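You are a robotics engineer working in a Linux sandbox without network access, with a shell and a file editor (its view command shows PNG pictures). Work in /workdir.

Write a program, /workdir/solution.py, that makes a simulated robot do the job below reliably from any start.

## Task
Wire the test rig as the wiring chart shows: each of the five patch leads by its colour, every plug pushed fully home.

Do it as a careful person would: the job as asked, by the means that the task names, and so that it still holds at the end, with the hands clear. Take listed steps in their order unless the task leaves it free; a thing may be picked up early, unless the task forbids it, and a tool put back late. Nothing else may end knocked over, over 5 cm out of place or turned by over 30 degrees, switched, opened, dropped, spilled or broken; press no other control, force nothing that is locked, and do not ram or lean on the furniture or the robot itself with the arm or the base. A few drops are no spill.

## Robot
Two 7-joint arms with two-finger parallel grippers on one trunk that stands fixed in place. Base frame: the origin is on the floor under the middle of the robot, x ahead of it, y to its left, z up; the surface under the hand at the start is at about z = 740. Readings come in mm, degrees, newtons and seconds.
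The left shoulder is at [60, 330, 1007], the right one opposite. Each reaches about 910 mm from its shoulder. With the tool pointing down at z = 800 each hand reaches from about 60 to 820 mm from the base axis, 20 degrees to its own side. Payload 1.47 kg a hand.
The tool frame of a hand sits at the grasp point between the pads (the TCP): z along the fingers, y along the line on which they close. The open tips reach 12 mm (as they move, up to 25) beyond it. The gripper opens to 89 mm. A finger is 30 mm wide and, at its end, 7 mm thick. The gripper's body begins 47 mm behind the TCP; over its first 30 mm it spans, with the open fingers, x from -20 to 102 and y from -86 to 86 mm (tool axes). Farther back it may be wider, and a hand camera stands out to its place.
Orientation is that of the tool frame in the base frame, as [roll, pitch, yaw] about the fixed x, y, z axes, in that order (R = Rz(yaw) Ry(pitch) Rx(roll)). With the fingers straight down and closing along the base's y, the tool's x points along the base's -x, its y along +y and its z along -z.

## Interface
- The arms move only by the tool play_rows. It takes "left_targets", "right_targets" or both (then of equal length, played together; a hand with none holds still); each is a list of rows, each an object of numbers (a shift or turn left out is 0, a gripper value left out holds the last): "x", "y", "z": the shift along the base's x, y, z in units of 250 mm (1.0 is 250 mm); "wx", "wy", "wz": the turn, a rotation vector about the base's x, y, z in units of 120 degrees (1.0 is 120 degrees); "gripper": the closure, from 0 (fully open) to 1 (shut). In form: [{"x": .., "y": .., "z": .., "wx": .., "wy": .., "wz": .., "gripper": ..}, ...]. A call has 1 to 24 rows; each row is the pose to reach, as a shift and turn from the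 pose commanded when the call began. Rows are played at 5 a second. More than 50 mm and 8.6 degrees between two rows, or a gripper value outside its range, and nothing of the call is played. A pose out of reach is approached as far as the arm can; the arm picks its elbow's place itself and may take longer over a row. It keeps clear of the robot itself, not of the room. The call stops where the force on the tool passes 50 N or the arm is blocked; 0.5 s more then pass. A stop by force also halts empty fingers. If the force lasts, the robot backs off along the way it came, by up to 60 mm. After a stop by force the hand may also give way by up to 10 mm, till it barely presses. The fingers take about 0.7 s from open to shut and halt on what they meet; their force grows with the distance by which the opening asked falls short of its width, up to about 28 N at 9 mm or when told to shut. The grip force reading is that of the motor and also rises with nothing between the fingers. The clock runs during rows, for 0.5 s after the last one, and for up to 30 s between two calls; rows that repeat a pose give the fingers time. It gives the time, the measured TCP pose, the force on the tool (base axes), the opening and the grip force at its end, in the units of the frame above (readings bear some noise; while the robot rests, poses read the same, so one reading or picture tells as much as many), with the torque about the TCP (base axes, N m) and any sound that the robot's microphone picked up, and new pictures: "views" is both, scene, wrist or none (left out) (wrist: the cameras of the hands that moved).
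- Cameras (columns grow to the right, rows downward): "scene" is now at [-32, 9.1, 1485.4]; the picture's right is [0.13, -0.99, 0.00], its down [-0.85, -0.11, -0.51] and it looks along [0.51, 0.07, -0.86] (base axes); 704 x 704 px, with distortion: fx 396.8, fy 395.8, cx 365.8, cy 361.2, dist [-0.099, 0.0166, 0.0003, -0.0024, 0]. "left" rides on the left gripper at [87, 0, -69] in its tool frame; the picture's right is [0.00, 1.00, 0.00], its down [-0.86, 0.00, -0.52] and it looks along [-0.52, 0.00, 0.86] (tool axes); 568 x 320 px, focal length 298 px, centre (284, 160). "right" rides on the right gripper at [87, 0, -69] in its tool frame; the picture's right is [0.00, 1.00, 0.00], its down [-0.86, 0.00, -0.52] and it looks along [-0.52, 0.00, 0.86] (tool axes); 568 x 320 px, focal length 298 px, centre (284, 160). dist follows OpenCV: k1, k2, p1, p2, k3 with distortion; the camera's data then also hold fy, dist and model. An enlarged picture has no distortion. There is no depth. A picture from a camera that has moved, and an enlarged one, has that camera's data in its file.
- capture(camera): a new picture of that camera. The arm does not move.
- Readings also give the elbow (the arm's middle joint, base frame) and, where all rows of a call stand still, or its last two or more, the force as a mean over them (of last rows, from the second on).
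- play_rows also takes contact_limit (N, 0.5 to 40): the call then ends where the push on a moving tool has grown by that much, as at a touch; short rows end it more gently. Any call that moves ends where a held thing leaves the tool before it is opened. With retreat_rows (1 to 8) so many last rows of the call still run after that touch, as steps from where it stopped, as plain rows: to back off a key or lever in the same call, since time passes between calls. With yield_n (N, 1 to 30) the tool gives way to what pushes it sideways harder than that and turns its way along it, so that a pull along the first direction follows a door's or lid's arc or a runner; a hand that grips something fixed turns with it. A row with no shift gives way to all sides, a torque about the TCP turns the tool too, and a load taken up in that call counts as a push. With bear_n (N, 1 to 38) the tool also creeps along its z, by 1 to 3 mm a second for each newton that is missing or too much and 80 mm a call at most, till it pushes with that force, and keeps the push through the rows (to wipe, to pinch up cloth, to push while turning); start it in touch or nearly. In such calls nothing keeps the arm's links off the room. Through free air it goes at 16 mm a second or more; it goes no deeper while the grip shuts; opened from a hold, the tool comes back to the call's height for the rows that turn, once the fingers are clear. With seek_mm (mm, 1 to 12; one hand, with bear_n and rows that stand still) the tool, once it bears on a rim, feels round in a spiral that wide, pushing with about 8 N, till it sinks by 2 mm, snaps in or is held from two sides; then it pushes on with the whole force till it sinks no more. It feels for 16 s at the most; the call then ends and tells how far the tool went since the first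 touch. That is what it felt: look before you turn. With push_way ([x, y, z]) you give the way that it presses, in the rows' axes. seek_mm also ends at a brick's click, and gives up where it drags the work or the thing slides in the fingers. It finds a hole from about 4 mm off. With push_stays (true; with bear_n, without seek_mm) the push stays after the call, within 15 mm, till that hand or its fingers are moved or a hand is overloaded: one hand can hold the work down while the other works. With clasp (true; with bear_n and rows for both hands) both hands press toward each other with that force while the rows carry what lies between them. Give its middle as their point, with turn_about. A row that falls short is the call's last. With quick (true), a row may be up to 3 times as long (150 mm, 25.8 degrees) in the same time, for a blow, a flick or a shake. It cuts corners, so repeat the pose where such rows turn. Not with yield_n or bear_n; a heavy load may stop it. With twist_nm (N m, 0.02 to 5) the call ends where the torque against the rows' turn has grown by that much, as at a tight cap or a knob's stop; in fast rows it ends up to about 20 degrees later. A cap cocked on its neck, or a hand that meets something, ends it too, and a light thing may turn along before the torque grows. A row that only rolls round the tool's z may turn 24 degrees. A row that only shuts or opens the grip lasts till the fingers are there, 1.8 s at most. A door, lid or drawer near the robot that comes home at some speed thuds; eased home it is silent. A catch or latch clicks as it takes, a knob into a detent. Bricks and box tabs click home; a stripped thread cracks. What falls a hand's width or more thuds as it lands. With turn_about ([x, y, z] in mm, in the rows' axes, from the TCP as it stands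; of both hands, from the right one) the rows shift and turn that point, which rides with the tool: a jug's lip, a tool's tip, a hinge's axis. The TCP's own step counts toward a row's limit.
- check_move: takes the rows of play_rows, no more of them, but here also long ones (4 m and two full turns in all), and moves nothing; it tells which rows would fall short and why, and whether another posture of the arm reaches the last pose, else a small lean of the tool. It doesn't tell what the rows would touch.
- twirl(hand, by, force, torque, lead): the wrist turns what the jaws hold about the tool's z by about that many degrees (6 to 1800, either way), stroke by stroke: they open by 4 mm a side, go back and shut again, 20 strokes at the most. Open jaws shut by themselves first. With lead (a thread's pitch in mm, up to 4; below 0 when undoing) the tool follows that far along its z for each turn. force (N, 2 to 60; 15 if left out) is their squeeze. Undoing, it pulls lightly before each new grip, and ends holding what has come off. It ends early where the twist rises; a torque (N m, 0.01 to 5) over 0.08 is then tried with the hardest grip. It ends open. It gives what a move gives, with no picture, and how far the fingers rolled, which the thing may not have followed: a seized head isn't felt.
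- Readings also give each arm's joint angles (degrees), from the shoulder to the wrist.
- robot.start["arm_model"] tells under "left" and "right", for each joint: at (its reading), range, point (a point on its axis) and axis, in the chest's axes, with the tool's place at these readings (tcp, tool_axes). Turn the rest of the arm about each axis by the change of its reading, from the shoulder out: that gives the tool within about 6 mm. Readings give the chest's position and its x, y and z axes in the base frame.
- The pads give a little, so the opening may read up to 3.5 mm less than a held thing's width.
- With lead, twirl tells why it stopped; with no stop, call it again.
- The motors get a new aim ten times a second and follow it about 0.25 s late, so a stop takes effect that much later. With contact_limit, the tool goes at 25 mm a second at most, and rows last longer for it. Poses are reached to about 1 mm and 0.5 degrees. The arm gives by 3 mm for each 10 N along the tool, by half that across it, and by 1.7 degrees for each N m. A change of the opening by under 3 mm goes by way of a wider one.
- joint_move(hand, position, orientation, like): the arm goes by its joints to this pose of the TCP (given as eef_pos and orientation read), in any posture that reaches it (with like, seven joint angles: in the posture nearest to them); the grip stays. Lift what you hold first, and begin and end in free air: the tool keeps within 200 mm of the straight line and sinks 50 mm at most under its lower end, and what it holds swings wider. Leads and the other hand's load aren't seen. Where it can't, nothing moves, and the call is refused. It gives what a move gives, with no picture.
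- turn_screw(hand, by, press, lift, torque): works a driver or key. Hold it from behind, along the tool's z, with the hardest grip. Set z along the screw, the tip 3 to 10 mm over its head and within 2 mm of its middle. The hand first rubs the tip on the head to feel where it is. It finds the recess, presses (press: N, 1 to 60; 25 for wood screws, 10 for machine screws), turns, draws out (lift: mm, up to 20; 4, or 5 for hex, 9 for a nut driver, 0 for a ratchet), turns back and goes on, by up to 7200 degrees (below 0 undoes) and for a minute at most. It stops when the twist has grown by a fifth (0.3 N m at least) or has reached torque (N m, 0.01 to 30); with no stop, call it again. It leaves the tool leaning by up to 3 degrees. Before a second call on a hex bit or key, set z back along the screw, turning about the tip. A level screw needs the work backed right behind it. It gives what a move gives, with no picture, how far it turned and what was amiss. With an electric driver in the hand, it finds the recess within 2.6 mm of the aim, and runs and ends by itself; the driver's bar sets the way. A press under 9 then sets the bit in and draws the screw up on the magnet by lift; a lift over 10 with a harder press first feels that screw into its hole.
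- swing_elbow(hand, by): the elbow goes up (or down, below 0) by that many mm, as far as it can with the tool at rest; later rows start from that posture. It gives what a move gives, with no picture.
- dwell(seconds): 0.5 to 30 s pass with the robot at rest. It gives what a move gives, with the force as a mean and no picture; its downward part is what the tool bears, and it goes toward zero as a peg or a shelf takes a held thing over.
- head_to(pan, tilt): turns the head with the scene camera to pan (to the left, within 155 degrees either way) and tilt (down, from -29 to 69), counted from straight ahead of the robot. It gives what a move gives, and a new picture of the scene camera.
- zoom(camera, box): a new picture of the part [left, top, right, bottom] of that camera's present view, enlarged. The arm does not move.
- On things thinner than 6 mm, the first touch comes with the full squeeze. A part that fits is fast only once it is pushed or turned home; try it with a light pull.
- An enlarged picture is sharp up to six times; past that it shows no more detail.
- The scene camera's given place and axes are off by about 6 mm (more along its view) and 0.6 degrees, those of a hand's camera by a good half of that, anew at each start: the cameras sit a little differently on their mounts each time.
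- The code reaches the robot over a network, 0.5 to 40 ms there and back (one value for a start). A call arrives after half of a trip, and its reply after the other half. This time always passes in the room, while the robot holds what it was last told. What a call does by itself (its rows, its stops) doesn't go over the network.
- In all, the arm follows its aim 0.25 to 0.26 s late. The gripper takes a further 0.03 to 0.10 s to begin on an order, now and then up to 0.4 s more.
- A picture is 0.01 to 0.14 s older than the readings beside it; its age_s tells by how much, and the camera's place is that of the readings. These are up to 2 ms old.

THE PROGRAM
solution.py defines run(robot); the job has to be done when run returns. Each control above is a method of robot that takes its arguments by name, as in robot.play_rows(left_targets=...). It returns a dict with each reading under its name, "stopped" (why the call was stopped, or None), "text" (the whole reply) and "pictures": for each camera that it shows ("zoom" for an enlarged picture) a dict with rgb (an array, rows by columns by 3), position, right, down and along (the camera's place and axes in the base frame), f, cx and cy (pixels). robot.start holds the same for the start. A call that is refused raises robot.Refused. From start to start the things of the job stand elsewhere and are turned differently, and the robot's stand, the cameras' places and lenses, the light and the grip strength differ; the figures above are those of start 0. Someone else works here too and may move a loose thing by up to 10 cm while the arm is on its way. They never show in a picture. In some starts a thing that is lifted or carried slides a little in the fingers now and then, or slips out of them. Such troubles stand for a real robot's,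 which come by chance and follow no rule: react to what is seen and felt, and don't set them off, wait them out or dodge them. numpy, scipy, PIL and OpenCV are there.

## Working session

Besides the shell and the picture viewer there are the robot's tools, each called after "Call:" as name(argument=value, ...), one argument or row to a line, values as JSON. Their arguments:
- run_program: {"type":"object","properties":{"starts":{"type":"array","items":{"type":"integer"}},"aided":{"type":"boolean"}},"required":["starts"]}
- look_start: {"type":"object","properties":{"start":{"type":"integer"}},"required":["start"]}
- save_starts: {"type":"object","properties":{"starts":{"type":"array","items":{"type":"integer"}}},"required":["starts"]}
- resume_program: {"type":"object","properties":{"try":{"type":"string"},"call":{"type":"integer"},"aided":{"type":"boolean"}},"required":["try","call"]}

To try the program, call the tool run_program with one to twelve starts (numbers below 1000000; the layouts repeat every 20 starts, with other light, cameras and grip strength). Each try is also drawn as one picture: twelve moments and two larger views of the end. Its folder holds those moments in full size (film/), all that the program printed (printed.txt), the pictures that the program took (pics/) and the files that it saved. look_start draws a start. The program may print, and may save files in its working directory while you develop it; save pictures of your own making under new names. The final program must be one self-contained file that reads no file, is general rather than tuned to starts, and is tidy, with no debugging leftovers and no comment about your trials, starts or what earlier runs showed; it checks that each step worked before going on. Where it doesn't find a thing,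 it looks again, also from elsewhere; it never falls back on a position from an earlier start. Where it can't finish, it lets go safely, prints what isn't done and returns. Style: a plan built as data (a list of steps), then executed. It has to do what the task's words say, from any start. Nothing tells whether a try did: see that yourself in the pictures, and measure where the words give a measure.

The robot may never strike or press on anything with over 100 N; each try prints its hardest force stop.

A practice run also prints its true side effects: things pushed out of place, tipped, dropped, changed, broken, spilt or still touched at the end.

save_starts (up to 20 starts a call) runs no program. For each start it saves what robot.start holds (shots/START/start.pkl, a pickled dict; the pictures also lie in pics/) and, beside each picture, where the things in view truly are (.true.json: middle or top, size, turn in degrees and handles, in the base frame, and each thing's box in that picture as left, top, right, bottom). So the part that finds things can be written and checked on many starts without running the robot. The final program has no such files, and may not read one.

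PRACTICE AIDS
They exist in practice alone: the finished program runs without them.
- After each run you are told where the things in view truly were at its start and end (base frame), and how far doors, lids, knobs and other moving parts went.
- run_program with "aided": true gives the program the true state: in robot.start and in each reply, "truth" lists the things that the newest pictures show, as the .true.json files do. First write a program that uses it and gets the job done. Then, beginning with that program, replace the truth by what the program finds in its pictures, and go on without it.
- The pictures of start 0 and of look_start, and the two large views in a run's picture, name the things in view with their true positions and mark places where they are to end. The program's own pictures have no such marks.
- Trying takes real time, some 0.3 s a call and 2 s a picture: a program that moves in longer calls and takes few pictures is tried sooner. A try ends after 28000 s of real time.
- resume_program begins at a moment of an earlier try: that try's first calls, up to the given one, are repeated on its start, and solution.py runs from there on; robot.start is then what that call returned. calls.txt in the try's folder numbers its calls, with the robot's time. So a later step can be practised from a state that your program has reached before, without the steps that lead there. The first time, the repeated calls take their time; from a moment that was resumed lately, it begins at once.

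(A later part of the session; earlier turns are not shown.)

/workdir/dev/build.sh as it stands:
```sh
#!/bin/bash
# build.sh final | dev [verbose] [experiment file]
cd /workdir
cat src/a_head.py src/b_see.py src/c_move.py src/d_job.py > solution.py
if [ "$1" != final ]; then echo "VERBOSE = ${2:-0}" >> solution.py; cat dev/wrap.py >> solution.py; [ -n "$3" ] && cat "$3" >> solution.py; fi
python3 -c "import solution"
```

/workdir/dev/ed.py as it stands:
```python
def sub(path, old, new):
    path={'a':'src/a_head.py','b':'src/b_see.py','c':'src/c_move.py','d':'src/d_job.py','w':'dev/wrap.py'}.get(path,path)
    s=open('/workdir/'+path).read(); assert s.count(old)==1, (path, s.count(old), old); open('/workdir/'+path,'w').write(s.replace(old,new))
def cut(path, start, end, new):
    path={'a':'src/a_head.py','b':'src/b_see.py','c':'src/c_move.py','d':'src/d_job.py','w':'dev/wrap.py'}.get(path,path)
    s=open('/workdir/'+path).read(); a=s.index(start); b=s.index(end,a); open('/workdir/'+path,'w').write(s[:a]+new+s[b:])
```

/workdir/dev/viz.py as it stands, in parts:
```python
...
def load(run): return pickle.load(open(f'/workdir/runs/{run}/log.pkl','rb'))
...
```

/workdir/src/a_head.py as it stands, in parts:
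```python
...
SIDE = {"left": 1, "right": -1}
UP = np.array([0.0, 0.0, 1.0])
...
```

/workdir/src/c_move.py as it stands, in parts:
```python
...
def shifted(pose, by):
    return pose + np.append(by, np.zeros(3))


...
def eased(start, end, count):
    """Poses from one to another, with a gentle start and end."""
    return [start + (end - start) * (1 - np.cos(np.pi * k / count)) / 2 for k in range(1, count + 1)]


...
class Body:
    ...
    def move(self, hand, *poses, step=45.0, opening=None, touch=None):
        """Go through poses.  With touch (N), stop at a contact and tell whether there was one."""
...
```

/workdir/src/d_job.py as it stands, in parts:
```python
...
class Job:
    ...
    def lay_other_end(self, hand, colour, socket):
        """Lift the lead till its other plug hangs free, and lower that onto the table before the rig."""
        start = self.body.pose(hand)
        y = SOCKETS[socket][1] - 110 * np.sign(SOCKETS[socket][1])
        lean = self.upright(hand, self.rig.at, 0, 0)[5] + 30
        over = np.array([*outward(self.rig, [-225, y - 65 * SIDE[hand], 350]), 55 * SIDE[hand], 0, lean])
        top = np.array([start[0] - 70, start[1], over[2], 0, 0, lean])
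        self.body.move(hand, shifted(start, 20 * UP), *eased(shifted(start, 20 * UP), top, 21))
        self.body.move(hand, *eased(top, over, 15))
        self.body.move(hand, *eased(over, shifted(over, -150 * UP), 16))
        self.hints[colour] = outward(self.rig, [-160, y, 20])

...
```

Call:
resume_program(
  try="010_start0",
  call=41,
  aided=true,
)

```text
start 0: the program ran to its end; ended at 292 s after 166 calls; force stops 0; side effects: none; picture: runs/013_start0/film.png
truly, at the start (base frame, mm): red patch lead middle [458.0, 471.0, 748.0]; red banana plug middle [352.0, 485.0, 751.0], turned -87.0 degrees; red banana plug middle [354.0, 445.0, 751.0], turned -87.0 degrees; black patch lead middle [462.0, 394.0, 748.0]; black banana plug middle [356.0, 409.0, 751.0], turned -87.0 degrees; black banana plug middle [358.0, 369.0, 751.0], turned -87.0 degrees; green patch lead middle [466.0, 319.0, 748.0]; green banana plug middle [360.0, 333.0, 751.0], turned -87.0 degrees; green banana plug middle [362.0, 293.0, 751.0], turned -87.0 degrees; yellow patch lead middle [424.0, -240.0, 748.0]; yellow banana plug middle [321.0, -213.0, 751.0], turned -94.0 degrees; yellow banana plug middle [319.0, -253.0, 751.0], turned -94.0 degrees; blue patch lead middle [420.0, -316.0, 748.0]; blue banana plug middle [316.0, -289.0, 751.0], turned -94.0 degrees; blue banana plug middle [314.0, -329.0, 751.0], turned -94.0 degrees; test rig middle [470.0, 40.0, 783.0], turned -90.0 degrees
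truly, at the end (base frame, mm): red patch lead middle [477.0, 169.0, 851.0]; red banana plug middle [492.0, 88.0, 807.0], turned -180.0 degrees; red banana plug middle [458.0, 212.0, 827.0], turned -89.0 degrees; black patch lead middle [479.0, 119.0, 861.0]; black banana plug middle [457.0, 88.0, 807.0], turned 90.0 degrees; black banana plug middle [458.0, 164.0, 827.0], turned -90.0 degrees; green patch lead middle [443.0, 136.0, 855.0]; green banana plug middle [422.0, 188.0, 827.0], turned -90.0 degrees; green banana plug middle [422.0, 52.0, 807.0], turned 1.0 degrees; yellow patch lead middle [424.0, -240.0, 748.0]; yellow banana plug middle [321.0, -213.0, 751.0], turned -94.0 degrees; yellow banana plug middle [319.0, -253.0, 751.0], turned -94.0 degrees; blue patch lead middle [420.0, -316.0, 748.0]; blue banana plug middle [316.0, -289.0, 751.0], turned -94.0 degrees; blue banana plug middle [314.0, -329.0, 751.0], turned -94.0 degrees; test rig middle [470.0, 40.0, 783.0], turned -90.0 degrees
 n8 [437.8, 87.7, 827.7, 0.1, 0.3, -31.6] F [-2.51, 2.94, 15.09] w 12.7 28.1 q [51, 3, -18, 146, -74, 16, -78] el 1296 heard: snap
  after BRIDGE DC - [457.4  87.9 795.3] [([457.0, 88.0, 807.0], 90.0, 0), ([458.0, 164.0, 827.0], -90.0, 0)]
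219.8 call 100 == connect ('green', 'SUPPLY EARTH') cpu 15
  stereo #26 green [366.0, 334.0, 752.0] true [([360.0, 333.0, 751.0], -87.0, 90), ([362.0, 293.0, 751.0], -87.0, 90)]
     found c[360.4, 333.5, 752.2] psi 3 tilt 93.1 roll -4 [0.9, 0.87] clutter 0.019
     found c[362.7, 293.3, 750.7] psi 2 tilt 91.6 roll 3 [0.88, 0.81] clutter 0.072
     found c[428.5, 178.4, 805.0] psi 123 tilt 50.1 roll -24 [0.55, 0.77] clutter 0.058
  refit #28 c[360.4, 333.5, 752.1] psi 3 tilt 93.1 roll -4 [0.96] true [([360.0, 333.0, 751.0], -87.0, 90)]
  closed left pose [382.0, 334.0, 773.0, 3.0, -0.0, 48.0] nominal [-3.9  0.  27.9] held [-3.6  0.  27.5] w 13.3 true [([360.0, 332.0, 752.0], -87.0, 90)]
  grip #29 c[423.0, 186.9, 861.3] psi 177 tilt 1.9 roll -3 [0.89 0.9 ] true [([423.0, 187.0, 861.0], -91.0, 3)] held [-3.8  0.4 27.8] slant 46.8 anchors [[-0.1, 0.3, -0.0], [-0.5, 1.6, -0.0]]
   settled 0 [-0.5  0.5  0.2]
   probe False [-1.1 -0.  -7.6]
    259.0 l n8 [400.5, 187.9, 847.6, 0.1, -0.1, -44.1] F [-4.05, 1.99, 14.93] w 13.3 27.8 q [56, -20, -33, 164, -114, 27, -54] el 1299 heard: snap
  after SUPPLY EARTH [422.6 188.  815.3] [([422.0, 188.0, 827.0], -90.0, 0), ([345.0, 109.0, 759.0], 66.0, 51)]
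262.6 call 122 == connect ('green', 'BRIDGE EARTH') cpu 18
  stereo #31 green [310.0, 78.0, 760.0] true [([422.0, 188.0, 827.0], -90.0, 0), ([345.0, 109.0, 759.0], 66.0, 51)]
     found c[345.4, 109.1, 756.9] psi 43 tilt 52.7 roll -15 [0.84, 0.94] clutter 0.017
  refit #33 c[344.8, 109.8, 757.0] psi 44 tilt 52.3 roll -15 [0.99] true [([345.0, 109.0, 759.0], 66.0, 51)]
  closed left pose [351.0, 112.0, 784.0, 50.0, 8.0, 22.0] nominal [-6.5  0.  24.3] held [-7.  -0.  24.6] w 13.1 true [([345.0, 109.0, 759.0], 60.0, 51)]
  grip #34 c[422.5, 53.8, 839.6] psi 1 tilt 13.5 roll 1 [0.89 0.83] true [([422.0, 54.0, 839.0], 0.0, 13)] held [-6.4  0.2 25.2] slant 46.3 anchors [[0.0, 0.0, 0.0], [-0.1, 0.2, 0.0]]
   settled 1 [ 0.  -0.3 -0.1]
   probe False [-0.4 -0.3 -7.6]
    289.3 l n8 [399.9, 51.5, 823.7, 0.4, -0.1, -44.5] F [-4.08, 5.17, 14.98] w 13.2 27.7 q [72, 4, -24, 147, -96, 30, -44] el 1299 heard: snap
  after BRIDGE EARTH [422.4  52.  795.3] [([422.0, 188.0, 827.0], -90.0, 0), ([422.0, 52.0, 807.0], 1.0, 1)]
calls 142 pictures 36 cpu 22
```

```bash
cd /workdir; cat runs/013_start0/printed.txt | cut -c1-220
```

```text
moved 59.0 [([0.0, 402.0, 95.0], 15)] hand [-164.0, 406.0, 349.0]
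moved 62.6 [([-152.0, 125.0, 88.0], 12)] hand [-225.0, -3.0, 352.0]
moved 66.4 [([-181.0, 99.0, 24.0], 32)] hand [-225.0, -2.0, 199.0]
  grip #0 c[458.2, 212.5, 861.5] psi -1 tilt 1.3 roll -1 [0.93 0.89] true [([458.0, 212.0, 861.0], -90.0, 2)] held [-7.5  0.3 26.4] slant 58.7 anchors [[0.3, 0.2, -0.0], [0.3, 0.8, 0.0]]
   settled 0 [ 0.3 -0.   0.4]
   probe False [ 0.1  0.2 -8.2]
    76.2 l n8 [438.4, 211.8, 848.3, 0.0, -0.3, -32.4] F [-5.27, 3.27, 15.48] w 13.1 27.8 q [19, -10, -9, 157, -85, 6, -88] el 1304 heard: snap
79.5 call 14 == connect ('red', 'BRIDGE DC +') cpu 2
  stereo #2 red [310.0, 102.0, 760.0] true [([351.0, 247.0, 747.0], -173.0, 88), ([458.0, 212.0, 827.0], -90.0, 0)]
     found c[352.0, 247.5, 745.3] psi 6 tilt 85.8 roll -5 [0.84, 0.82] clutter 0.04
  refit #4 c[351.7, 247.1, 745.3] psi 7 tilt 85.1 roll -6 [0.85] true [([351.0, 247.0, 747.0], -173.0, 88)]
    91.0 l n4 [356.4, 248.2, 766.8, 6.9, -0.4, -5.3] F [0.2, 0.0, 0.0] w 21.4 0.0 q [48, -6, -36, 166, -20, 15, -142] el 1303 stopped in row 4 (left hand): touch
  closed left pose [357.0, 248.0, 767.0, 7.0, -0.0, -5.0] nominal [ 3.8  0.  21. ] held [ 3.8 -0.  21.1] w 12.9 true [([351.0, 247.0, 747.0], -158.0, 88)]
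  after BRIDGE DC + [492.4  87.9 795.3] [([351.0, 247.0, 747.0], -158.0, 88), ([458.0, 212.0, 827.0], -90.0, 0)]
connect red BRIDGE DC +: the red plug has to be laid down afresh
92.2 call 24 == recover () cpu 4
92.2 call 24 == put_down ('left',) cpu 4
    102.4 l n14 [279.7, 99.3, 767.9, -0.0, 0.1, 10.0] F [0.1, 1.1, 1.9] w 12.9 28.1 q [64, 1, -20, 153, 13, 33, -148] el 1299 stopped in row 14 (left hand): touch
107.6 call 31 == park ('left',) cpu 4
112.6 call 33 == connect ('red', 'BRIDGE DC +') cpu 4
112.6 call 33 == look_round () cpu 4
  rig now [470.4  39.9 740.3] -0.07
  stereo #8 red [265.0, 97.0, 752.0] true [([259.0, 97.0, 750.0], -160.0, 72), ([458.0, 212.0, 827.0], -90.0, 0)]
     found c[260.5, 96.9, 747.4] psi 21 tilt 70.1 roll 4 [0.92, 0.94] clutter 0.022
  refit #10 c[259.2, 97.1, 747.9] psi 21 tilt 70.8 roll 4 [0.9] true [([259.0, 97.0, 750.0], -160.0, 72)]
  closed left pose [272.0, 102.0, 771.0, 21.0, -0.0, 41.0] nominal [-6.5  0.  24.3] held [-7.9  0.  24.5] w 13.0 true [([259.0, 96.0, 750.0], -159.0, 72)]
  grip #11 c[490.1, 87.6, 842.3] psi 8 tilt 1.6 roll 8 [0.91 0.97] true [([490.0, 87.0, 842.0], -180.0, 2)] held [-6.9 -0.1 23.3] slant 58.4 anchors [[-0.4, 0.0, -0.0], [0.1, 0.6, 0.0]]
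   settled 1 [ 0.6  0.1 -0.5]
   probe False [ 0.2 -0.2 -7.7]
    141.5 l n8 [474.3, 87.7, 826.0, 0.1, 0.1, -32.5] F [-5.44, 4.12, 15.19] w 12.9 27.9 q [61, 9, -32, 140, -72, 12, -80] el 1289 heard: snap
  after BRIDGE DC + [492.4  87.9 795.3] [([492.0, 88.0, 807.0], -180.0, 0), ([458.0, 212.0, 827.0], -90.0, 0)]
144.4 call 56 == look_round () cpu 7
  rig now [470.4  39.9 740.3] -0.07
148.3 call 60 == connect ('black', 'SUPPLY -') cpu 8
  stereo #16 black [356.0, 407.0, 752.0] true [([356.0, 409.0, 751.0], -87.0, 90), ([358.0, 369.0, 751.0], -87.0, 90)]
     found c[357.3, 409.1, 749.4] psi 3 tilt 91.1 roll 0 [0.89, 0.83] clutter 0.019
     found c[359.4, 368.8, 749.2] psi 3 tilt 90.0 roll 0 [0.87, 0.83] clutter 0.014
  refit #18 c[357.9, 369.5, 750.3] psi 3 tilt 90.3 roll -1 [0.89] true [([358.0, 369.0, 751.0], -87.0, 90)]
    162.3 l n4 [379.2, 370.7, 772.2, 3.0, -0.1, 52.0] F [-0.2, -0.3, 0.3] w 21.6 0.0 q [121, -61, -117, 108, -37, 102, -148] el 1129 stopped in row 4 (left hand): touch
  closed left pose [379.0, 370.0, 772.0, 3.0, -0.0, 52.0] nominal [-6.1  0.  27.1] held [-6.1 -0.  28.1] w 13.2 true [([358.0, 370.0, 752.0], -88.0, 90)]
  grip #19 c[458.5, 164.7, 861.7] psi -19 tilt 1.0 roll -18 [0.96 0.89] true [([458.0, 165.0, 861.0], -89.0, 1)] held [-6.   0.2 27.2] slant 51.0 anchors [[-0.5, -0.1, 0.0], [0.4, 0.1, 0.0]]
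   settled 1 [-0.3 -0.2 -0.4]
   probe False [ 0.1 -0.2 -6.6]
    185.9 l n8 [436.9, 164.0, 847.1, -0.1, -0.4, -40.1] F [-4.82, 2.04, 15.2] w 12.8 28.2 q [29, -7, -7, 153, -106, 15, -56] el 1304 heard: snap
  after SUPPLY - [458.5 163.9 815.3] [([316.0, 107.0, 756.0], 135.0, 59), ([458.0, 164.0, 827.0], -90.0, 0)]
189.9 call 82 == connect ('black', 'BRIDGE DC -') cpu 12
  stereo #21 black [310.0, 54.0, 760.0] true [([316.0, 107.0, 756.0], 135.0, 59), ([458.0, 164.0, 827.0], -90.0, 0)]
     found c[316.9, 107.3, 755.0] psi 38 tilt 58.4 roll -9 [0.96, 0.96] clutter 0.027
  refit #23 c[316.7, 107.6, 754.9] psi 38 tilt 58.3 roll -10 [0.82] true [([316.0, 107.0, 756.0], 135.0, 59)]
  closed left pose [325.0, 110.0, 781.0, 44.0, 8.0, 28.0] nominal [-6.5  0.  24.3] held [-7.7 -0.  25.1] w 13.1 true [([316.0, 108.0, 755.0], 134.0, 59)]
  grip #24 c[457.9, 87.5, 840.4] psi 28 tilt 1.1 roll 27 [0.94 0.93] true [([458.0, 87.0, 840.0], 90.0, 1)] held [-7.6  0.3 25.4] slant 59.2 anchors [[0.1, -0.1, 0.0], [0.2, 0.5, 0.0]]
   settled 0 [-0.3  0.2 -0.1]
   probe False [ 0.1  0.4 -7.1]
    216.5 l n8 [437.8, 87.7, 827.7, 0.1, 0.3, -31.6] F [-2.51, 2.94, 15.09] w 12.7 28.1 q [51, 3, -18, 146, -74, 16, -78] el 1296 heard: snap
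  after BRIDGE DC - [457.4  87.9 795.3] [([457.0, 88.0, 807.0], 90.0, 0), ([458.0, 164.0, 827.0], -90.0, 0)]
219.8 call 100 == connect ('green', 'SUPPLY EARTH') cpu 15
  stereo #26 green [366.0, 334.0, 752.0] true [([360.0, 333.0, 751.0], -87.0, 90), ([362.0, 293.0, 751.0], -87.0, 90)]
     found c[360.4, 333.5, 752.2] psi 3 tilt 93.1 roll -4 [0.9, 0.87] clutter 0.019
     found c[362.7, 293.3, 750.7] psi 2 tilt 91.6 roll 3 [0.88, 0.81] clutter 0.072
     found c[428.5, 178.4, 805.0] psi 123 tilt 50.1 roll -24 [0.55, 0.77] clutter 0.058
  refit #28 c[360.4, 333.5, 752.1] psi 3 tilt 93.1 roll -4 [0.96] true [([360.0, 333.0, 751.0], -87.0, 90)]
  closed left pose [382.0, 334.0, 773.0, 3.0, -0.0, 48.0] nominal [-3.9  0.  27.9] held [-3.6  0.  27.5] w 13.3 true [([360.0, 332.0, 752.0], -87.0, 90)]
  grip #29 c[423.0, 186.9, 861.3] psi 177 tilt 1.9 roll -3 [0.89 0.9 ] true [([423.0, 187.0, 861.0], -91.0, 3)] held [-3.8  0.4 27.8] slant 46.8 anchors [[-0.1, 0.3, -0.0], [-0.5, 1.6, -0.0]]
   settled 0 [-0.5  0.5  0.2]
   probe False [-1.1 -0.  -7.6]
    259.0 l n8 [400.5, 187.9, 847.6, 0.1, -0.1, -44.1] F [-4.05, 1.99, 14.93] w 13.3 27.8 q [56, -20, -33, 164, -114, 27, -54] el 1299 heard: snap
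  after SUPPLY EARTH [422.6 188.  815.3] [([422.0, 188.0, 827.0], -90.0, 0), ([345.0, 109.0, 759.0], 66.0, 51)]
262.6 call 122 == connect ('green', 'BRIDGE EARTH') cpu 18
  stereo #31 green [310.0, 78.0, 760.0] true [([422.0, 188.0, 827.0], -90.0, 0), ([345.0, 109.0, 759.0], 66.0, 51)]
     found c[345.4, 109.1, 756.9] psi 43 tilt 52.7 roll -15 [0.84, 0.94] clutter 0.017
  refit #33 c[344.8, 109.8, 757.0] psi 44 tilt 52.3 roll -15 [0.99] true [([345.0, 109.0, 759.0], 66.0, 51)]
  closed left pose [351.0, 112.0, 784.0, 50.0, 8.0, 22.0] nominal [-6.5  0.  24.3] held [-7.  -0.  24.6] w 13.1 true [([345.0, 109.0, 759.0], 60.0, 51)]
  grip #34 c[422.5, 53.8, 839.6] psi 1 tilt 13.5 roll 1 [0.89 0.83] true [([422.0, 54.0, 839.0], 0.0, 13)] held [-6.4  0.2 25.2] slant 46.3 anchors [[0.0, 0.0, 0.0], [-0.1, 0.2, 0.0]]
   settled 1 [ 0.  -0.3 -0.1]
   probe False [-0.4 -0.3 -7.6]
    289.3 l n8 [399.9, 51.5, 823.7, 0.4, -0.1, -44.5] F [-4.08, 5.17, 14.98] w 13.2 27.7 q [72, 4, -24, 147, -96, 30, -44] el 1299 heard: snap
  after BRIDGE EARTH [422.4  52.  795.3] [([422.0, 188.0, 827.0], -90.0, 0), ([422.0, 52.0, 807.0], 1.0, 1)]
calls 142 pictures 36 cpu 22
```

```bash
cd /workdir/dev; python3 - <<'E'
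from ed import *
sub('d',"[-225, y - 65 * SIDE[hand], 350]), 55 * SIDE[hand], 0, lean])","[-225, y - 55 * SIDE[hand], 350]), 45 * SIDE[hand], 0, lean])")
sub('d',"self.body.move(hand, *eased(over, shifted(over, -150 * UP), 16))","self.body.move(hand, *eased(over, shifted(over, -105 * UP), 16))")
E
cd ..; python3 - <<'E'
import json,glob
for s in range(20):
    T=json.load(open(glob.glob(f'shots/{s}/**/*scene*.true.json',recursive=True)[0]))
    T=T if isinstance(T,list) else T.get('things',T)
    r=[t for t in T if t['name']=='test rig'][0]
    P=[t['centre'] for t in T if 'banana' in t['name']]
    print(s,r['centre'],r.get('yaw'),len(P),'x',min(p[0] for p in P),max(p[0] for p in P),'y',min(p[1] for p in P),max(p[1] for p in P), sorted({t['name'] for t in T if 'lead' not in t['name'] and 'plug' not in t['name']}))
E
dev/build.sh dev 0
```

```text
0 [470.0, 40.0, 783.0] -90.0 10 x 314.0 362.0 y -329.0 485.0 ['test rig']Traceback (most recent call last):
  File "<stdin>", line 5, in <module>
IndexError: list index out of range
```

```bash
cd /workdir; ls shots shots/1 shots/1/pics | head -60; python3 - <<'E'
import json,glob
for s in range(20):
    T=[]
    for f in glob.glob(f'shots/{s}/**/*.true.json',recursive=True):
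        x=json.load(open(f)); T+= x if isinstance(x,list) else x.get('things',x)
    r=[t for t in T if t['name']=='test rig']
    P=[t['centre'] for t in T if 'banana' in t['name']] or [[0,0]]
    print(s,r and (r[0]['centre'],r[0].get('yaw')),'x',min(p[0] for p in P),max(p[0] for p in P),'y',min(p[1] for p in P),max(p[1] for p in P), sorted({t['name'] for t in T if 'lead' not in t['name'] and 'plug' not in t['name']}))
E
```

```text
shots:
0
1
10
11
12
13
14
15
16
17
18
19
2
3
4
5
6
7
8
9

shots/1:
pics
start.pkl

shots/1/pics:
000_left.json
000_left.png
000_left.true.json
000_right.json
000_right.png
000_right.true.json
000_scene.json
000_scene.png
000_scene.true.json
0 ([470.0, 40.0, 783.0], -90.0) x 314.0 362.0 y -329.0 485.0 ['test rig']
1 [] x 301.0 334.0 y -378.0 442.0 []
2 ([414.0, 94.0, 783.0], -89.0) x 295.0 326.0 y -285.0 538.0 ['test rig']
3 [] x 363.0 381.0 y -377.0 433.0 []
4 ([470.0, 40.0, 783.0], -90.0) x 364.0 379.0 y -332.0 487.0 ['test rig']
5 [] x 318.0 334.0 y -379.0 438.0 ['wiring chart']
6 ([415.0, -13.0, 783.0], -88.0) x 289.0 325.0 y -383.0 438.0 ['test rig']
7 ([418.0, -66.0, 783.0], -90.0) x 296.0 343.0 y -433.0 384.0 ['test rig']
8 ([458.0, 45.0, 783.0], -89.0) x 340.0 362.0 y -326.0 481.0 ['test rig']
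9 [] x 375.0 409.0 y -386.0 442.0 []
10 [] x 255.0 336.0 y -435.0 386.0 []
11 ([408.0, -11.0, 783.0], -91.0) x 306.0 335.0 y -382.0 438.0 ['test rig']
12 [] x 289.0 346.0 y -379.0 433.0 []
13 ([459.0, 40.0, 783.0], -91.0) x 359.0 385.0 y -332.0 488.0 ['test rig']
14 ([409.0, -64.0, 783.0], -91.0) x 321.0 343.0 y -436.0 383.0 ['test rig']
15 [] x 358.0 387.0 y -386.0 425.0 []
16 ([414.0, -8.0, 783.0], -92.0) x 266.0 329.0 y -380.0 432.0 ['test rig']
17 ([459.0, -112.0, 783.0], -91.0) x 347.0 361.0 y -475.0 332.0 ['test rig']
18 ([430.0, -10.0, 783.0], -86.0) x 307.0 328.0 y -385.0 431.0 ['test rig']
19 ([411.0, -15.0, 783.0], -91.0) x 305.0 323.0 y -380.0 444.0 ['test rig']
```

Call:
run_program(
  starts=[14],
  aided=true,
)

```text
start 14: the program ran to its end; ended at 463 s after 331 calls; force stops 1, the hardest at 50 N; side effects: none; picture: runs/014_start14/film.png
truly, at the start (base frame, mm): red patch lead middle [438.0, 358.0, 748.0]; red banana plug middle [335.0, 383.0, 751.0], turned -93.0 degrees; red banana plug middle [333.0, 344.0, 751.0], turned -93.0 degrees; black patch lead middle [435.0, 282.0, 748.0]; black banana plug middle [331.0, 308.0, 751.0], turned -93.0 degrees; black banana plug middle [329.0, 268.0, 751.0], turned -93.0 degrees; green patch lead middle [431.0, 206.0, 748.0]; green banana plug middle [327.0, 232.0, 751.0], turned -93.0 degrees; green banana plug middle [325.0, 192.0, 751.0], turned -93.0 degrees; yellow patch lead middle [442.0, -361.0, 748.0]; yellow banana plug middle [343.0, -322.0, 751.0], turned -100.0 degrees; yellow banana plug middle [335.0, -361.0, 751.0], turned -101.0 degrees; blue patch lead middle [428.0, -436.0, 748.0]; blue banana plug middle [329.0, -397.0, 751.0], turned -100.0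 degrees; blue banana plug middle [321.0, -436.0, 751.0], turned -101.0 degrees; test rig middle [409.0, -64.0, 783.0], turned -91.0 degrees
truly, at the end (base frame, mm): red patch lead middle [421.0, 67.0, 861.0]; red banana plug middle [432.0, -17.0, 807.0], turned -180.0 degrees; red banana plug middle [399.0, 108.0, 827.0], turned -90.0 degrees; black patch lead middle [423.0, 16.0, 858.0]; black banana plug middle [396.0, -16.0, 807.0], turned 90.0 degrees; black banana plug middle [398.0, 60.0, 827.0], turned -91.0 degrees; green patch lead middle [380.0, 25.0, 857.0]; green banana plug middle [363.0, 84.0, 827.0], turned -90.0 degrees; green banana plug middle [361.0, -52.0, 807.0], turned 0.0 degrees; yellow patch lead middle [457.0, -183.0, 873.0]; yellow banana plug middle [430.0, -109.0, 807.0], turned 179.0 degrees; yellow banana plug middle [397.0, -228.0, 807.0], turned -91.0 degrees; blue patch lead middle [381.0, -162.0, 827.0]; blue banana plug middle [378.0, -108.0, 807.0], turned 179.0 degrees; blue banana plug middle [360.0, -176.0, 807.0], turned -103.0 degrees; white banana plug middle [315.0, -471.0, 751.0], turned -100.0 degrees
.0, 807.0], 0.0, 1)]
419.6 call 252 == inspect () cpu 47
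  rig now [408.6 -64.2 740.9] -0.61
  standing #71 red ([-0.3, -0.2, 0.4], [0.45, 0.79])
  standing #71 red ([-0.1, 0.1, 0.8], [0.5, 0.06])
  standing #71 black ([-0.7, 0.3, -2.3], [0.57, 0.77])
  standing #71 black ([0.2, 0.3, -4.7], [0.68, 0.09])
  standing #71 green ([-0.6, 0.2, -3.1], [0.39, 0.74])
  standing #71 green ([-1.1, -0.2, -1.6], [0.58, 0.72])
  standing #73 yellow ([0.3, -0.0, 0.0], [0.81, 0.92])
  standing #73 yellow ([0.0, 0.0, 0.2], [0.78, 0.93])
  standing #73 blue ([0.3, 0.1, 3.3], [0.71, 0.65])
  standing #73 blue ([0.0, 0.1, -0.4], [0.88, 0.51])
423.3 call 258 == connect ('blue', 'LOAD COM') cpu 52
423.3 call 258 == examine ('LOAD COM',) cpu 52
  standing #75 blue ([0.1, 0.3, 3.0], [0.87, 0.85])
  refit #77 c[359.4, -175.7, 810.7] psi 62 tilt 0.7 roll -15 [0.86] true [([360.0, -176.0, 810.0], -106.0, 1)]
  closed right pose [342.0, -172.0, 832.0, -12.0, -1.0, -30.0] nominal [-6.5  0.  24.3] held [-7.4 -0.  24.5] w 13.1 true [([360.0, -176.0, 810.0], -103.0, 1)]
    445.8 r n8 [342.0, -171.5, 824.5, -12.5, -0.4, -30.8] F [-7.62, -7.28, 27.31] w 12.7 27.8 q [52, -20, -17, 167, -73, 29, -68] el 1302 stopped in row 7 (right hand): the force on the tool passed its limit at 50 N (the readings are from after the stop)
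  after LOAD COM [ 359.4 -175.7  795.9] [([378.0, -108.0, 807.0], 179.0, 0), ([360.0, -176.0, 807.0], -103.0, 1)]
connect blue LOAD COM: the blue plug did not snap into LOAD COM
448.5 call 272 == recover () cpu 53
450.9 call 274 == park ('right',) cpu 53
454.3 call 276 == connect ('blue', 'LOAD COM') cpu 53
454.3 call 276 == examine ('LOAD COM',) cpu 53
  standing #78 blue ([0.8, 0.8, 1.8], [0.67, 0.51])
  after LOAD COM [ 359.4 -175.7  795.9] [([378.0, -108.0, 807.0], 179.0, 0), ([360.0, -176.0, 807.0], -103.0, 1)]
457.1 call 280 == inspect () cpu 54
  rig now [408.6 -64.2 740.9] -0.61
  standing #81 red ([-0.3, -0.2, 0.3], [0.44, 0.8])
  standing #81 red ([-0.1, 0.1, 1.0], [0.51, 0.05])
  standing #81 black ([-0.7, 0.3, -2.3], [0.59, 0.76])
  standing #81 black ([0.3, 0.2, -4.9], [0.68, 0.07])
  standing #81 green ([-0.6, 0.2, -3.1], [0.4, 0.76])
  standing #81 green ([-1.1, -0.2, -1.6], [0.6, 0.75])
  standing #83 yellow ([0.1, 0.0, 0.1], [0.83, 0.94])
  standing #83 yellow ([-0.2, 0.0, 0.1], [0.82, 0.89])
  standing #83 blue ([-0.1, 0.1, -0.3], [0.9, 0.58])
  standing #83 blue ([0.6, 0.1, -1.7], [0.59, 0.76])
All five leads are connected.
calls 286 pictures 85 cpu 59
```

```bash
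cd /workdir; cat runs/014_start14/printed.txt | cut -c1-220
```

```text
0.0 call 0 == park ('left',) cpu 2
2.9 call 2 == park ('right',) cpu 2
7.3 call 4 == find_rig () cpu 2
  rig [404.1 -71.4 740.7] -1.0 {'scene': [0.0, 3.76, 11.44, 0.01, -0.36, 0.19], 'right': [0.0, 0.0, 0.0, 0.0, 0.0, 0.0], 'left': [0.0, 0.0, 0.0, 0.0, 0.0, 0.0]} [('scene', 12)] {'scene': [166.0, 172.0, 168.0], 'right': [
10.4 call 8 == read_chart () cpu 3
  chart [578. -42. 741.] 3.5 {'SUPPLY +': 'red', 'BRIDGE DC +': 'red', 'SUPPLY EARTH': 'green', 'BRIDGE EARTH': 'green', 'BRIDGE OUT A': 'yellow', 'LOAD 10 OHM': 'yellow', 'BRIDGE OUT B': 'blue', 'LOAD COM': 'blue', 'SUP
10.4 call 10 == calibrate ('left',) cpu 4
  rig [408.6 -64.3 740.7] -0.64 {'scene': [-3.03, 1.98, 13.13, 0.08, -0.68, -0.1], 'right': [0.0, 0.0, 0.0, 0.0, 0.0, 0.0], 'left': [2.51, -2.51, -1.09, 0.05, 0.14, 0.11]} [('scene', 12), ('left', 5), ('left', 8), ('left
22.5 call 18 == calibrate ('right',) cpu 5
  rig [408.6 -64.2 740.9] -0.61 {'scene': [-3.0, 1.93, 12.92, 0.09, -0.69, -0.13], 'right': [0.22, -1.95, 2.51, 0.38, 0.26, -0.17], 'left': [2.64, -2.37, -1.36, 0.06, 0.13, 0.08]} [('scene', 12), ('left', 5), ('left', 8)
34.3 call 26 == look_round () cpu 6
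  rig now [408.6 -64.2 740.9] -0.61
34.3 call 29 == connect ('yellow', 'LOAD 10 OHM') cpu 7
  stereo #15 yellow [338.0, -363.0, 752.0] true [([343.0, -322.0, 751.0], -100.0, 90), ([335.0, -361.0, 751.0], -101.0, 90)]
     found c[337.0, -360.1, 750.4] psi -11 tilt 92.4 roll -1 [0.81, 0.86] clutter 0.012
     found c[344.1, -320.4, 749.6] psi -11 tilt 89.1 roll 7 [0.8, 0.8] clutter 0.093
  refit #17 c[335.4, -360.0, 751.8] psi -11 tilt 93.0 roll 7 [0.9] true [([335.0, -361.0, 751.0], -101.0, 90)]
  closed right pose [357.0, -364.0, 770.0, -11.0, 0.0, 63.0] nominal [-8.2  0.  25.3] held [-8.7  0.  26. ] w 13.2 true [([336.0, -360.0, 752.0], -102.0, 90)]
  grip #18 c[395.9, -228.8, 841.6] psi -173 tilt 2.7 roll 8 [0.88 0.93] true [([396.0, -229.0, 841.0], -91.0, 3)] held [-8.7  0.5 24.5] slant 62.6 anchors [[-1.0, -0.1, 0.0], [0.3, 2.3, 0.0]]
   settled 1 [ 0.  -0.6 -0.2]
   probe False [-0.4  0.6 -5.6]
    75.0 r n8 [377.5, -227.6, 828.4, -0.7, -0.4, -28.3] F [-5.03, -1.65, 14.06] w 12.7 28.0 q [81, -53, -71, 168, -97, 52, -92] el 1195 heard: snap
  after LOAD 10 OHM [ 396.9 -228.1  795.9] [([277.0, -101.0, 755.0], 170.0, 59), ([397.0, -228.0, 807.0], -91.0, 0)]
78.2 call 52 == connect ('yellow', 'BRIDGE OUT A') cpu 12
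  stereo #20 yellow [248.0, -117.0, 761.0] true [([277.0, -101.0, 755.0], 170.0, 59), ([397.0, -228.0, 807.0], -91.0, 0)]
81.4 call 56 == look_round () cpu 13
81.4 call 56 == park ('right',) cpu 13
  rig now [408.6 -64.2 740.9] -0.61
  stereo #25 yellow [288.0, -110.0, 752.0] true [([277.0, -101.0, 755.0], 170.0, 59), ([397.0, -228.0, 807.0], -91.0, 0)]
     found c[276.3, -100.4, 755.9] psi -38 tilt 57.2 roll -13 [0.93, 0.87] clutter 0.028
  refit #27 c[276.8, -101.2, 756.2] psi -38 tilt 57.6 roll -15 [0.94] true [([277.0, -101.0, 755.0], 170.0, 59)]
  closed right pose [281.0, -109.0, 782.0, -33.0, 8.0, 27.0] nominal [-6.5  0.  24.3] held [-5.8 -0.  23.7] w 13.1 true [([277.0, -101.0, 756.0], 159.0, 59)]
  grip #28 c[429.5, -106.5, 842.9] psi -28 tilt 1.8 roll -27 [0.89 0.94] true [([430.0, -107.0, 842.0], 179.0, 1)] held [-5.7  0.2 22.8] slant 58.4 anchors [[-1.1, -0.5, 0.0], [0.4, 0.6, 0.0]]
   settled 1 [0.  0.  0.3]
   probe False [-0.7 -0.  -8.1]
    114.9 r n8 [413.1, -108.1, 826.9, -0.9, -0.4, -32.4] F [-6.85, -1.85, 15.22] w 12.8 28.2 q [50, -2, -17, 151, -80, 18, -72] el 1305 heard: snap
  after BRIDGE OUT A [ 430.1 -108.5  795.9] [([431.0, -109.0, 807.0], 179.0, 1), ([397.0, -228.0, 807.0], -91.0, 0)]
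118.4 call 81 == connect ('red', 'SUPPLY +') cpu 16
  stereo #30 red [336.0, 344.0, 752.0] true [([335.0, 383.0, 751.0], -93.0, 90), ([333.0, 344.0, 751.0], -93.0, 90)]
     found c[337.0, 382.9, 747.6] psi -2 tilt 90.8 roll 3 [0.92, 0.92] clutter 0.088
     found c[334.6, 342.6, 748.3] psi -3 tilt 91.2 roll -2 [0.83, 0.88] clutter 0.012
  refit #32 c[331.5, 344.0, 750.6] psi -3 tilt 92.7 roll -4 [0.95] true [([333.0, 344.0, 751.0], -93.0, 90)]
    135.8 l n4 [353.0, 342.2, 769.8, -3.1, 0.0, 62.5] F [-0.7, -0.6, 0.9] w 21.3 0.0 q [132, -61, -124, 105, -32, 107, -150] el 1123 stopped in row 4 (left hand): touch
  closed left pose [353.0, 343.0, 769.0, -3.0, 0.0, 63.0] nominal [-8.2  0.  25.3] held [-8.6  0.  25.4] w 12.7 true [([333.0, 343.0, 751.0], -93.0, 90)]
  grip #33 c[397.7, 109.5, 863.2] psi -168 tilt 2.0 roll 13 [0.95 0.88] true [([398.0, 109.0, 862.0], -91.0, 2)] held [-8.4  0.6 23. ] slant 62.2 anchors [[0.3, -0.2, 0.0], [0.5, 0.5, 0.0]]
   settled 3 [ 0.1 -0.5  1. ]
   probe False [ 0.2  0.5 -7.3]
    160.7 l n8 [380.4, 107.4, 847.0, -0.4, -0.1, -28.5] F [-5.34, 5.57, 15.4] w 13.1 28.1 q [36, -11, -1, 157, -59, 19, -91] el 1303 heard: snap
  after SUPPLY + [398.5 107.9 815.9] [([271.0, 97.0, 760.0], -129.0, 47), ([399.0, 108.0, 827.0], -90.0, 0)]
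163.6 call 106 == connect ('red', 'BRIDGE DC +') cpu 20
  stereo #35 red [249.0, -1.0, 761.0] true [([271.0, 97.0, 760.0], -129.0, 47), ([399.0, 108.0, 827.0], -90.0, 0)]
     found c[270.4, 97.6, 757.6] psi 22 tilt 45.6 roll -11 [0.92, 0.76] clutter 0.018
  refit #37 c[269.7, 97.6, 757.7] psi 22 tilt 46.2 roll -13 [0.89] true [([271.0, 97.0, 760.0], -129.0, 47)]
  closed left pose [274.0, 96.0, 785.0, 29.0, 7.0, 16.0] nominal [-6.5  0.  24.3] held [-7.7  0.  24.4] w 13.3 true [([269.0, 96.0, 762.0], -142.0, 48)]
  grip #38 c[427.5, -15.2, 844.0] psi 11 tilt 1.9 roll 11 [0.92 1.  ] true [([427.0, -16.0, 844.0], -179.0, 2)] held [-5.6  0.1 20.1] slant 58.2 anchors [[1.1, -0.5, 0.0], [0.3, -0.3, 0.0]]
   settled 1 [-0.6 -0.1  0.5]
   probe False [ 0.3 -0.3 -7.4]
    190.8 l n8 [415.9, -16.9, 824.7, -0.4, 0.1, -32.3] F [-4.76, 5.68, 14.85] w 13.3 27.7 q [44, 11, 5, 134, -66, 27, -73] el 1283 heard: snap
  after BRIDGE DC + [431.1 -16.5 795.9] [([432.0, -17.0, 807.0], 180.0, 0), ([399.0, 108.0, 827.0], -90.0, 0)]
193.9 call 127 == connect ('black', 'SUPPLY -') cpu 22
  stereo #40 black [335.0, 307.0, 752.0] true [([331.0, 308.0, 751.0], -93.0, 90), ([329.0, 268.0, 751.0], -93.0, 90)]
     found c[332.7, 306.4, 749.1] psi -3 tilt 90.5 roll -0 [0.86, 0.82] clutter 0.018
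     found c[330.5, 266.3, 750.0] psi -3 tilt 91.3 roll -0 [0.77, 0.87] clutter 0.012
  refit #42 c[330.1, 268.6, 750.4] psi -3 tilt 91.5 roll 4 [0.76] true [([329.0, 268.0, 751.0], -93.0, 90)]
  closed left pose [351.0, 268.0, 770.0, -3.0, 0.0, 61.0] nominal [-8.2  0.  25.3] held [-8.5  0.  26.1] w 12.6 true [([329.0, 268.0, 751.0], -93.0, 90)]
  grip #43 c[395.1, 60.9, 860.7] psi -140 tilt 0.5 roll -45 [0.91 0.87] true [([396.0, 60.0, 860.0], -90.0, 1)] held [-6.6  0.4 25.4] slant 60.4 anchors [[1.5, -0.2, 0.0], [0.0, 0.0, 0.0]]
   settled 4 [-0.6  0.6 -0.3]
   probe False [-0.3  0.1 -7.6]
    236.5 l n8 [379.1, 59.6, 849.2, -0.6, -0.3, -30.5] F [-4.22, 5.21, 15.31] w 13.4 28.1 q [70, -6, -26, 151, -65, 25, -80] el 1306 heard: snap
  after SUPPLY - [397.9  59.9 815.9] [([263.0, 45.0, 758.0], 117.0, 52), ([398.0, 60.0, 827.0], -91.0, 0)]
239.4 call 153 == connect ('black', 'BRIDGE DC -') cpu 26
  stereo #45 black [249.0, -49.0, 761.0] true [([263.0, 45.0, 758.0], 117.0, 52), ([398.0, 60.0, 827.0], -91.0, 0)]
     found c[261.7, 44.9, 758.8] psi 12 tilt 51.0 roll -19 [0.91, 0.8] clutter 0.019
  refit #47 c[262.3, 45.9, 759.0] psi 12 tilt 50.9 roll -20 [0.76] true [([263.0, 45.0, 758.0], 117.0, 52)]
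  closed left pose [269.0, 41.0, 785.0, 25.0, 15.0, 19.0] nominal [-6.5  0.  24.3] held [-5.7 -0.  23.8] w 13.1 true [([263.0, 47.0, 758.0], 114.0, 52)]
  grip #48 c[396.4, -14.9, 843.4] psi -42 tilt 0.8 roll -39 [0.81 0.94] true [([397.0, -15.0, 842.0], 90.0, 1)] held [-7.7  0.2 23.1] slant 59.4 anchors [[2.3, -0.6, 0.0], [0.3, 0.1, 0.0]]
   settled 0 [ 0.2 -0.3  0.5]
    262.2 l n9 [378.0, -15.9, 836.7, -0.6, -0.7, -30.6] F [-0.9, -1.2, -2.5] w 12.6 27.7 q [83, 6, -31, 140, -56, 24, -78] el 1293 stopped in row 9 (left hand): touch
   probe True [ 0.2 -0.2 -6.1]
    264.4 l n8 [377.7, -16.4, 826.9, -0.2, -0.6, -31.1] F [-6.31, 6.54, 13.72] w 13.2 27.6 q [83, 8, -31, 140, -58, 24, -75] el 1291 heard: snap
  after BRIDGE DC - [396.1 -16.1 795.9] [([397.0, -16.0, 807.0], 90.0, 0), ([398.0, 60.0, 827.0], -91.0, 0)]
267.6 call 171 == connect ('blue', 'LOAD COM') cpu 30
  stereo #50 blue [323.0, -436.0, 752.0] true [([329.0, -397.0, 751.0], -100.0, 90), ([321.0, -436.0, 751.0], -101.0, 90)]
     found c[328.8, -396.5, 752.6] psi -11 tilt 91.1 roll 4 [0.87, 0.87] clutter 0.017
     found c[321.7, -435.9, 753.5] psi -11 tilt 92.3 roll -2 [0.84, 0.89] clutter 0.013
  refit #52 c[322.8, -435.0, 753.1] psi -12 tilt 92.3 roll -5 [0.94] true [([321.0, -436.0, 751.0], -101.0, 90)]
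  closed right pose [344.0, -439.0, 772.0, -12.0, 0.0, 62.0] nominal [-8.2  0.  25.3] held [-7.4  0.  25.8] w 13.0 true [([321.0, -436.0, 751.0], -101.0, 90)]
  grip #53 c[359.8, -175.0, 843.1] psi 156 tilt 2.1 roll -24 [0.89 0.91] true [([360.0, -175.0, 842.0], -91.0, 2)] held [-7.9  0.4 26.4] slant 62.0 anchors [[0.0, 0.0, 0.0], [0.8, -0.5, 0.0]]
   settled 1 [-0.5  0.1 -0.7]
    312.0 r n9 [339.9, -176.5, 837.0, -0.4, 1.0, -28.0] F [-1.4, 0.8, 0.5] w 12.8 27.3 q [39, -26, -14, 172, -67, 18, -92] el 1295 stopped in row 9 (right hand): touch
   probe True [-0.1 -0.2 -9.4]
    314.1 r n8 [341.1, -175.7, 830.2, -0.5, 1.0, -28.9] F [-5.62, -3.56, 15.92] w 13.1 28.0 q [37, -23, -12, 171, -74, 16, -86] el 1296 heard: snap
  after LOAD COM [ 359.4 -175.7  795.9] [([287.0, -111.0, 755.0], 80.0, 60), ([360.0, -175.0, 808.0], -92.0, 2)]
317.1 call 194 == connect ('blue', 'BRIDGE OUT B') cpu 35
  stereo #55 blue [249.0, -65.0, 761.0] true [([287.0, -111.0, 755.0], 80.0, 60), ([360.0, -175.0, 808.0], -92.0, 2)]
     found c[287.9, -109.9, 751.3] psi -46 tilt 60.1 roll 33 [0.93, 0.94] clutter 0.023
  refit #57 c[289.2, -109.4, 752.9] psi -45 tilt 60.8 roll 28 [0.88] true [([287.0, -111.0, 755.0], 80.0, 60)]
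  closed right pose [297.0, -112.0, 780.0, -50.0, -9.0, 15.0] nominal [-2.5  0.  26.5] held [-1.8  0.  25.8] w 13.2 true [([289.0, -109.0, 756.0], 116.0, 58)]
  grip #58 c[375.3, -108.4, 845.0] psi 164 tilt 1.6 roll -16 [0.94 0.9 ] true [([376.0, -109.0, 844.0], 179.0, 2)] held [-1.1 -0.  22.3] slant 46.6 anchors [[-1.2, -0.3, 0.0], [1.0, -0.8, -0.0]]
   settled 2 [-0.6  0.2  0. ]
   probe False [-0.1 -0.1 -7.7]
    343.5 r n8 [362.0, -107.9, 826.0, -0.7, 0.4, -43.8] F [-6.13, -4.07, 15.22] w 13.1 27.7 q [63, -9, -18, 160, -99, 32, -44] el 1302 heard: snap
  after BRIDGE OUT B [ 378.1 -107.9  795.9] [([379.0, -108.0, 807.0], 179.0, 0), ([360.0, -176.0, 810.0], -106.0, 1)]
346.5 call 214 == connect ('green', 'SUPPLY EARTH') cpu 38
  stereo #60 green [326.0, 192.0, 752.0] true [([332.0, 231.0, 751.0], -97.0, 90), ([325.0, 192.0, 751.0], -94.0, 90)]
     found c[334.2, 230.0, 749.1] psi -6 tilt 93.4 roll -1 [0.83, 0.89] clutter 0.02
     found c[326.6, 190.1, 750.6] psi -3 tilt 91.8 roll -15 [0.73, 0.8] clutter 0.082
     found c[365.3, 81.0, 813.4] psi 145 tilt 37.5 roll -1 [0.48, 0.82] clutter 0.154
  refit #62 c[331.5, 233.1, 750.3] psi -7 tilt 93.5 roll -6 [0.96] true [([332.0, 231.0, 751.0], -97.0, 90)]
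  closed left pose [353.0, 230.0, 772.0, -7.0, 0.0, 49.0] nominal [-3.9  0.  27.9] held [-4.  -0.  29.8] w 12.7 true [([332.0, 233.0, 751.0], -97.0, 90)]
  grip #63 c[360.2, 85.0, 863.3] psi 177 tilt 2.1 roll -3 [0.92 0.88] true [([360.0, 84.0, 863.0], -90.0, 3)] held [-4.   0.5 27.6] slant 47.1 anchors [[2.5, 0.1, 0.0], [0.0, 0.0, 0.0]]
   settled 0 [-0.7  0.  -0.3]
   probe False [-0.2  0.1 -8.5]
    387.1 l n8 [340.7, 83.9, 847.8, -0.3, 0.1, -43.7] F [-3.93, 5.3, 15.34] w 13.2 27.8 q [48, -13, 4, 160, -86, 32, -52] el 1305 heard: snap
  after SUPPLY EARTH [362.2  84.3 815.9] [([363.0, 84.0, 827.0], -90.0, 1), ([276.0, 14.0, 758.0], 63.0, 52)]
390.0 call 235 == connect ('green', 'BRIDGE EARTH') cpu 43
  stereo #65 green [249.0, -25.0, 761.0] true [([363.0, 84.0, 827.0], -90.0, 1), ([276.0, 14.0, 758.0], 63.0, 52)]
     found c[274.4, 13.9, 760.7] psi 39 tilt 52.9 roll -13 [0.81, 0.97] clutter 0.017
  refit #67 c[274.5, 14.2, 760.7] psi 40 tilt 52.6 roll -11 [0.97] true [([276.0, 14.0, 758.0], 63.0, 52)]
  closed left pose [281.0, 16.0, 787.0, 46.0, 8.0, 22.0] nominal [-6.5  0.  24.3] held [-7.8 -0.  25.5] w 13.2 true [([275.0, 16.0, 758.0], 55.0, 51)]
  grip #68 c[363.1, -51.8, 841.6] psi 82 tilt 1.0 roll -11 [0.94 0.84] true [([363.0, -53.0, 841.0], 0.0, 2)] held [-9.9  0.5 26.7] slant 59.8 anchors [[1.6, -0.3, -0.0], [0.0, 0.0, 0.0]]
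   settled 0 [0.2 0.2 0.3]
   probe False [-0.5  0.4 -7.6]
    416.2 l n8 [338.8, -52.7, 828.1, -0.3, 0.7, -30.7] F [-3.34, 5.08, 14.6] w 13.2 27.5 q [74, 9, -13, 136, -54, 31, -73] el 1288 heard: snap
  after BRIDGE EARTH [360.7 -51.7 795.9] [([363.0, 84.0, 827.0], -90.0, 0), ([361.0, -52.0, 807.0], 0.0, 1)]
419.6 call 252 == inspect () cpu 47
  rig now [408.6 -64.2 740.9] -0.61
  standing #71 red ([-0.3, -0.2, 0.4], [0.45, 0.79])
  standing #71 red ([-0.1, 0.1, 0.8], [0.5, 0.06])
  standing #71 black ([-0.7, 0.3, -2.3], [0.57, 0.77])
  standing #71 black ([0.2, 0.3, -4.7], [0.68, 0.09])
  standing #71 green ([-0.6, 0.2, -3.1], [0.39, 0.74])
  standing #71 green ([-1.1, -0.2, -1.6], [0.58, 0.72])
  standing #73 yellow ([0.3, -0.0, 0.0], [0.81, 0.92])
  standing #73 yellow ([0.0, 0.0, 0.2], [0.78, 0.93])
  standing #73 blue ([0.3, 0.1, 3.3], [0.71, 0.65])
  standing #73 blue ([0.0, 0.1, -0.4], [0.88, 0.51])
423.3 call 258 == connect ('blue', 'LOAD COM') cpu 52
423.3 call 258 == examine ('LOAD COM',) cpu 52
  standing #75 blue ([0.1, 0.3, 3.0], [0.87, 0.85])
  refit #77 c[359.4, -175.7, 810.7] psi 62 tilt 0.7 roll -15 [0.86] true [([360.0, -176.0, 810.0], -106.0, 1)]
  closed right pose [342.0, -172.0, 832.0, -12.0, -1.0, -30.0] nominal [-6.5  0.  24.3] held [-7.4 -0.  24.5] w 13.1 true [([360.0, -176.0, 810.0], -103.0, 1)]
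    445.8 r n8 [342.0, -171.5, 824.5, -12.5, -0.4, -30.8] F [-7.62, -7.28, 27.31] w 12.7 27.8 q [52, -20, -17, 167, -73, 29, -68] el 1302 stopped in row 7 (right hand): the force on the tool passed its limit at 50 N (the
  after LOAD COM [ 359.4 -175.7  795.9] [([378.0, -108.0, 807.0], 179.0, 0), ([360.0, -176.0, 807.0], -103.0, 1)]
connect blue LOAD COM: the blue plug did not snap into LOAD COM
448.5 call 272 == recover () cpu 53
450.9 call 274 == park ('right',) cpu 53
454.3 call 276 == connect ('blue', 'LOAD COM') cpu 53
454.3 call 276 == examine ('LOAD COM',) cpu 53
  standing #78 blue ([0.8, 0.8, 1.8], [0.67, 0.51])
  after LOAD COM [ 359.4 -175.7  795.9] [([378.0, -108.0, 807.0], 179.0, 0), ([360.0, -176.0, 807.0], -103.0, 1)]
457.1 call 280 == inspect () cpu 54
  rig now [408.6 -64.2 740.9] -0.61
  standing #81 red ([-0.3, -0.2, 0.3], [0.44, 0.8])
  standing #81 red ([-0.1, 0.1, 1.0], [0.51, 0.05])
  standing #81 black ([-0.7, 0.3, -2.3], [0.59, 0.76])
  standing #81 black ([0.3, 0.2, -4.9], [0.68, 0.07])
  standing #81 green ([-0.6, 0.2, -3.1], [0.4, 0.76])
  standing #81 green ([-1.1, -0.2, -1.6], [0.6, 0.75])
  standing #83 yellow ([0.1, 0.0, 0.1], [0.83, 0.94])
  standing #83 yellow ([-0.2, 0.0, 0.1], [0.82, 0.89])
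  standing #83 blue ([-0.1, 0.1, -0.3], [0.9, 0.58])
  standing #83 blue ([0.6, 0.1, -1.7], [0.59, 0.76])
All five leads are connected.
calls 286 pictures 85 cpu 59
```

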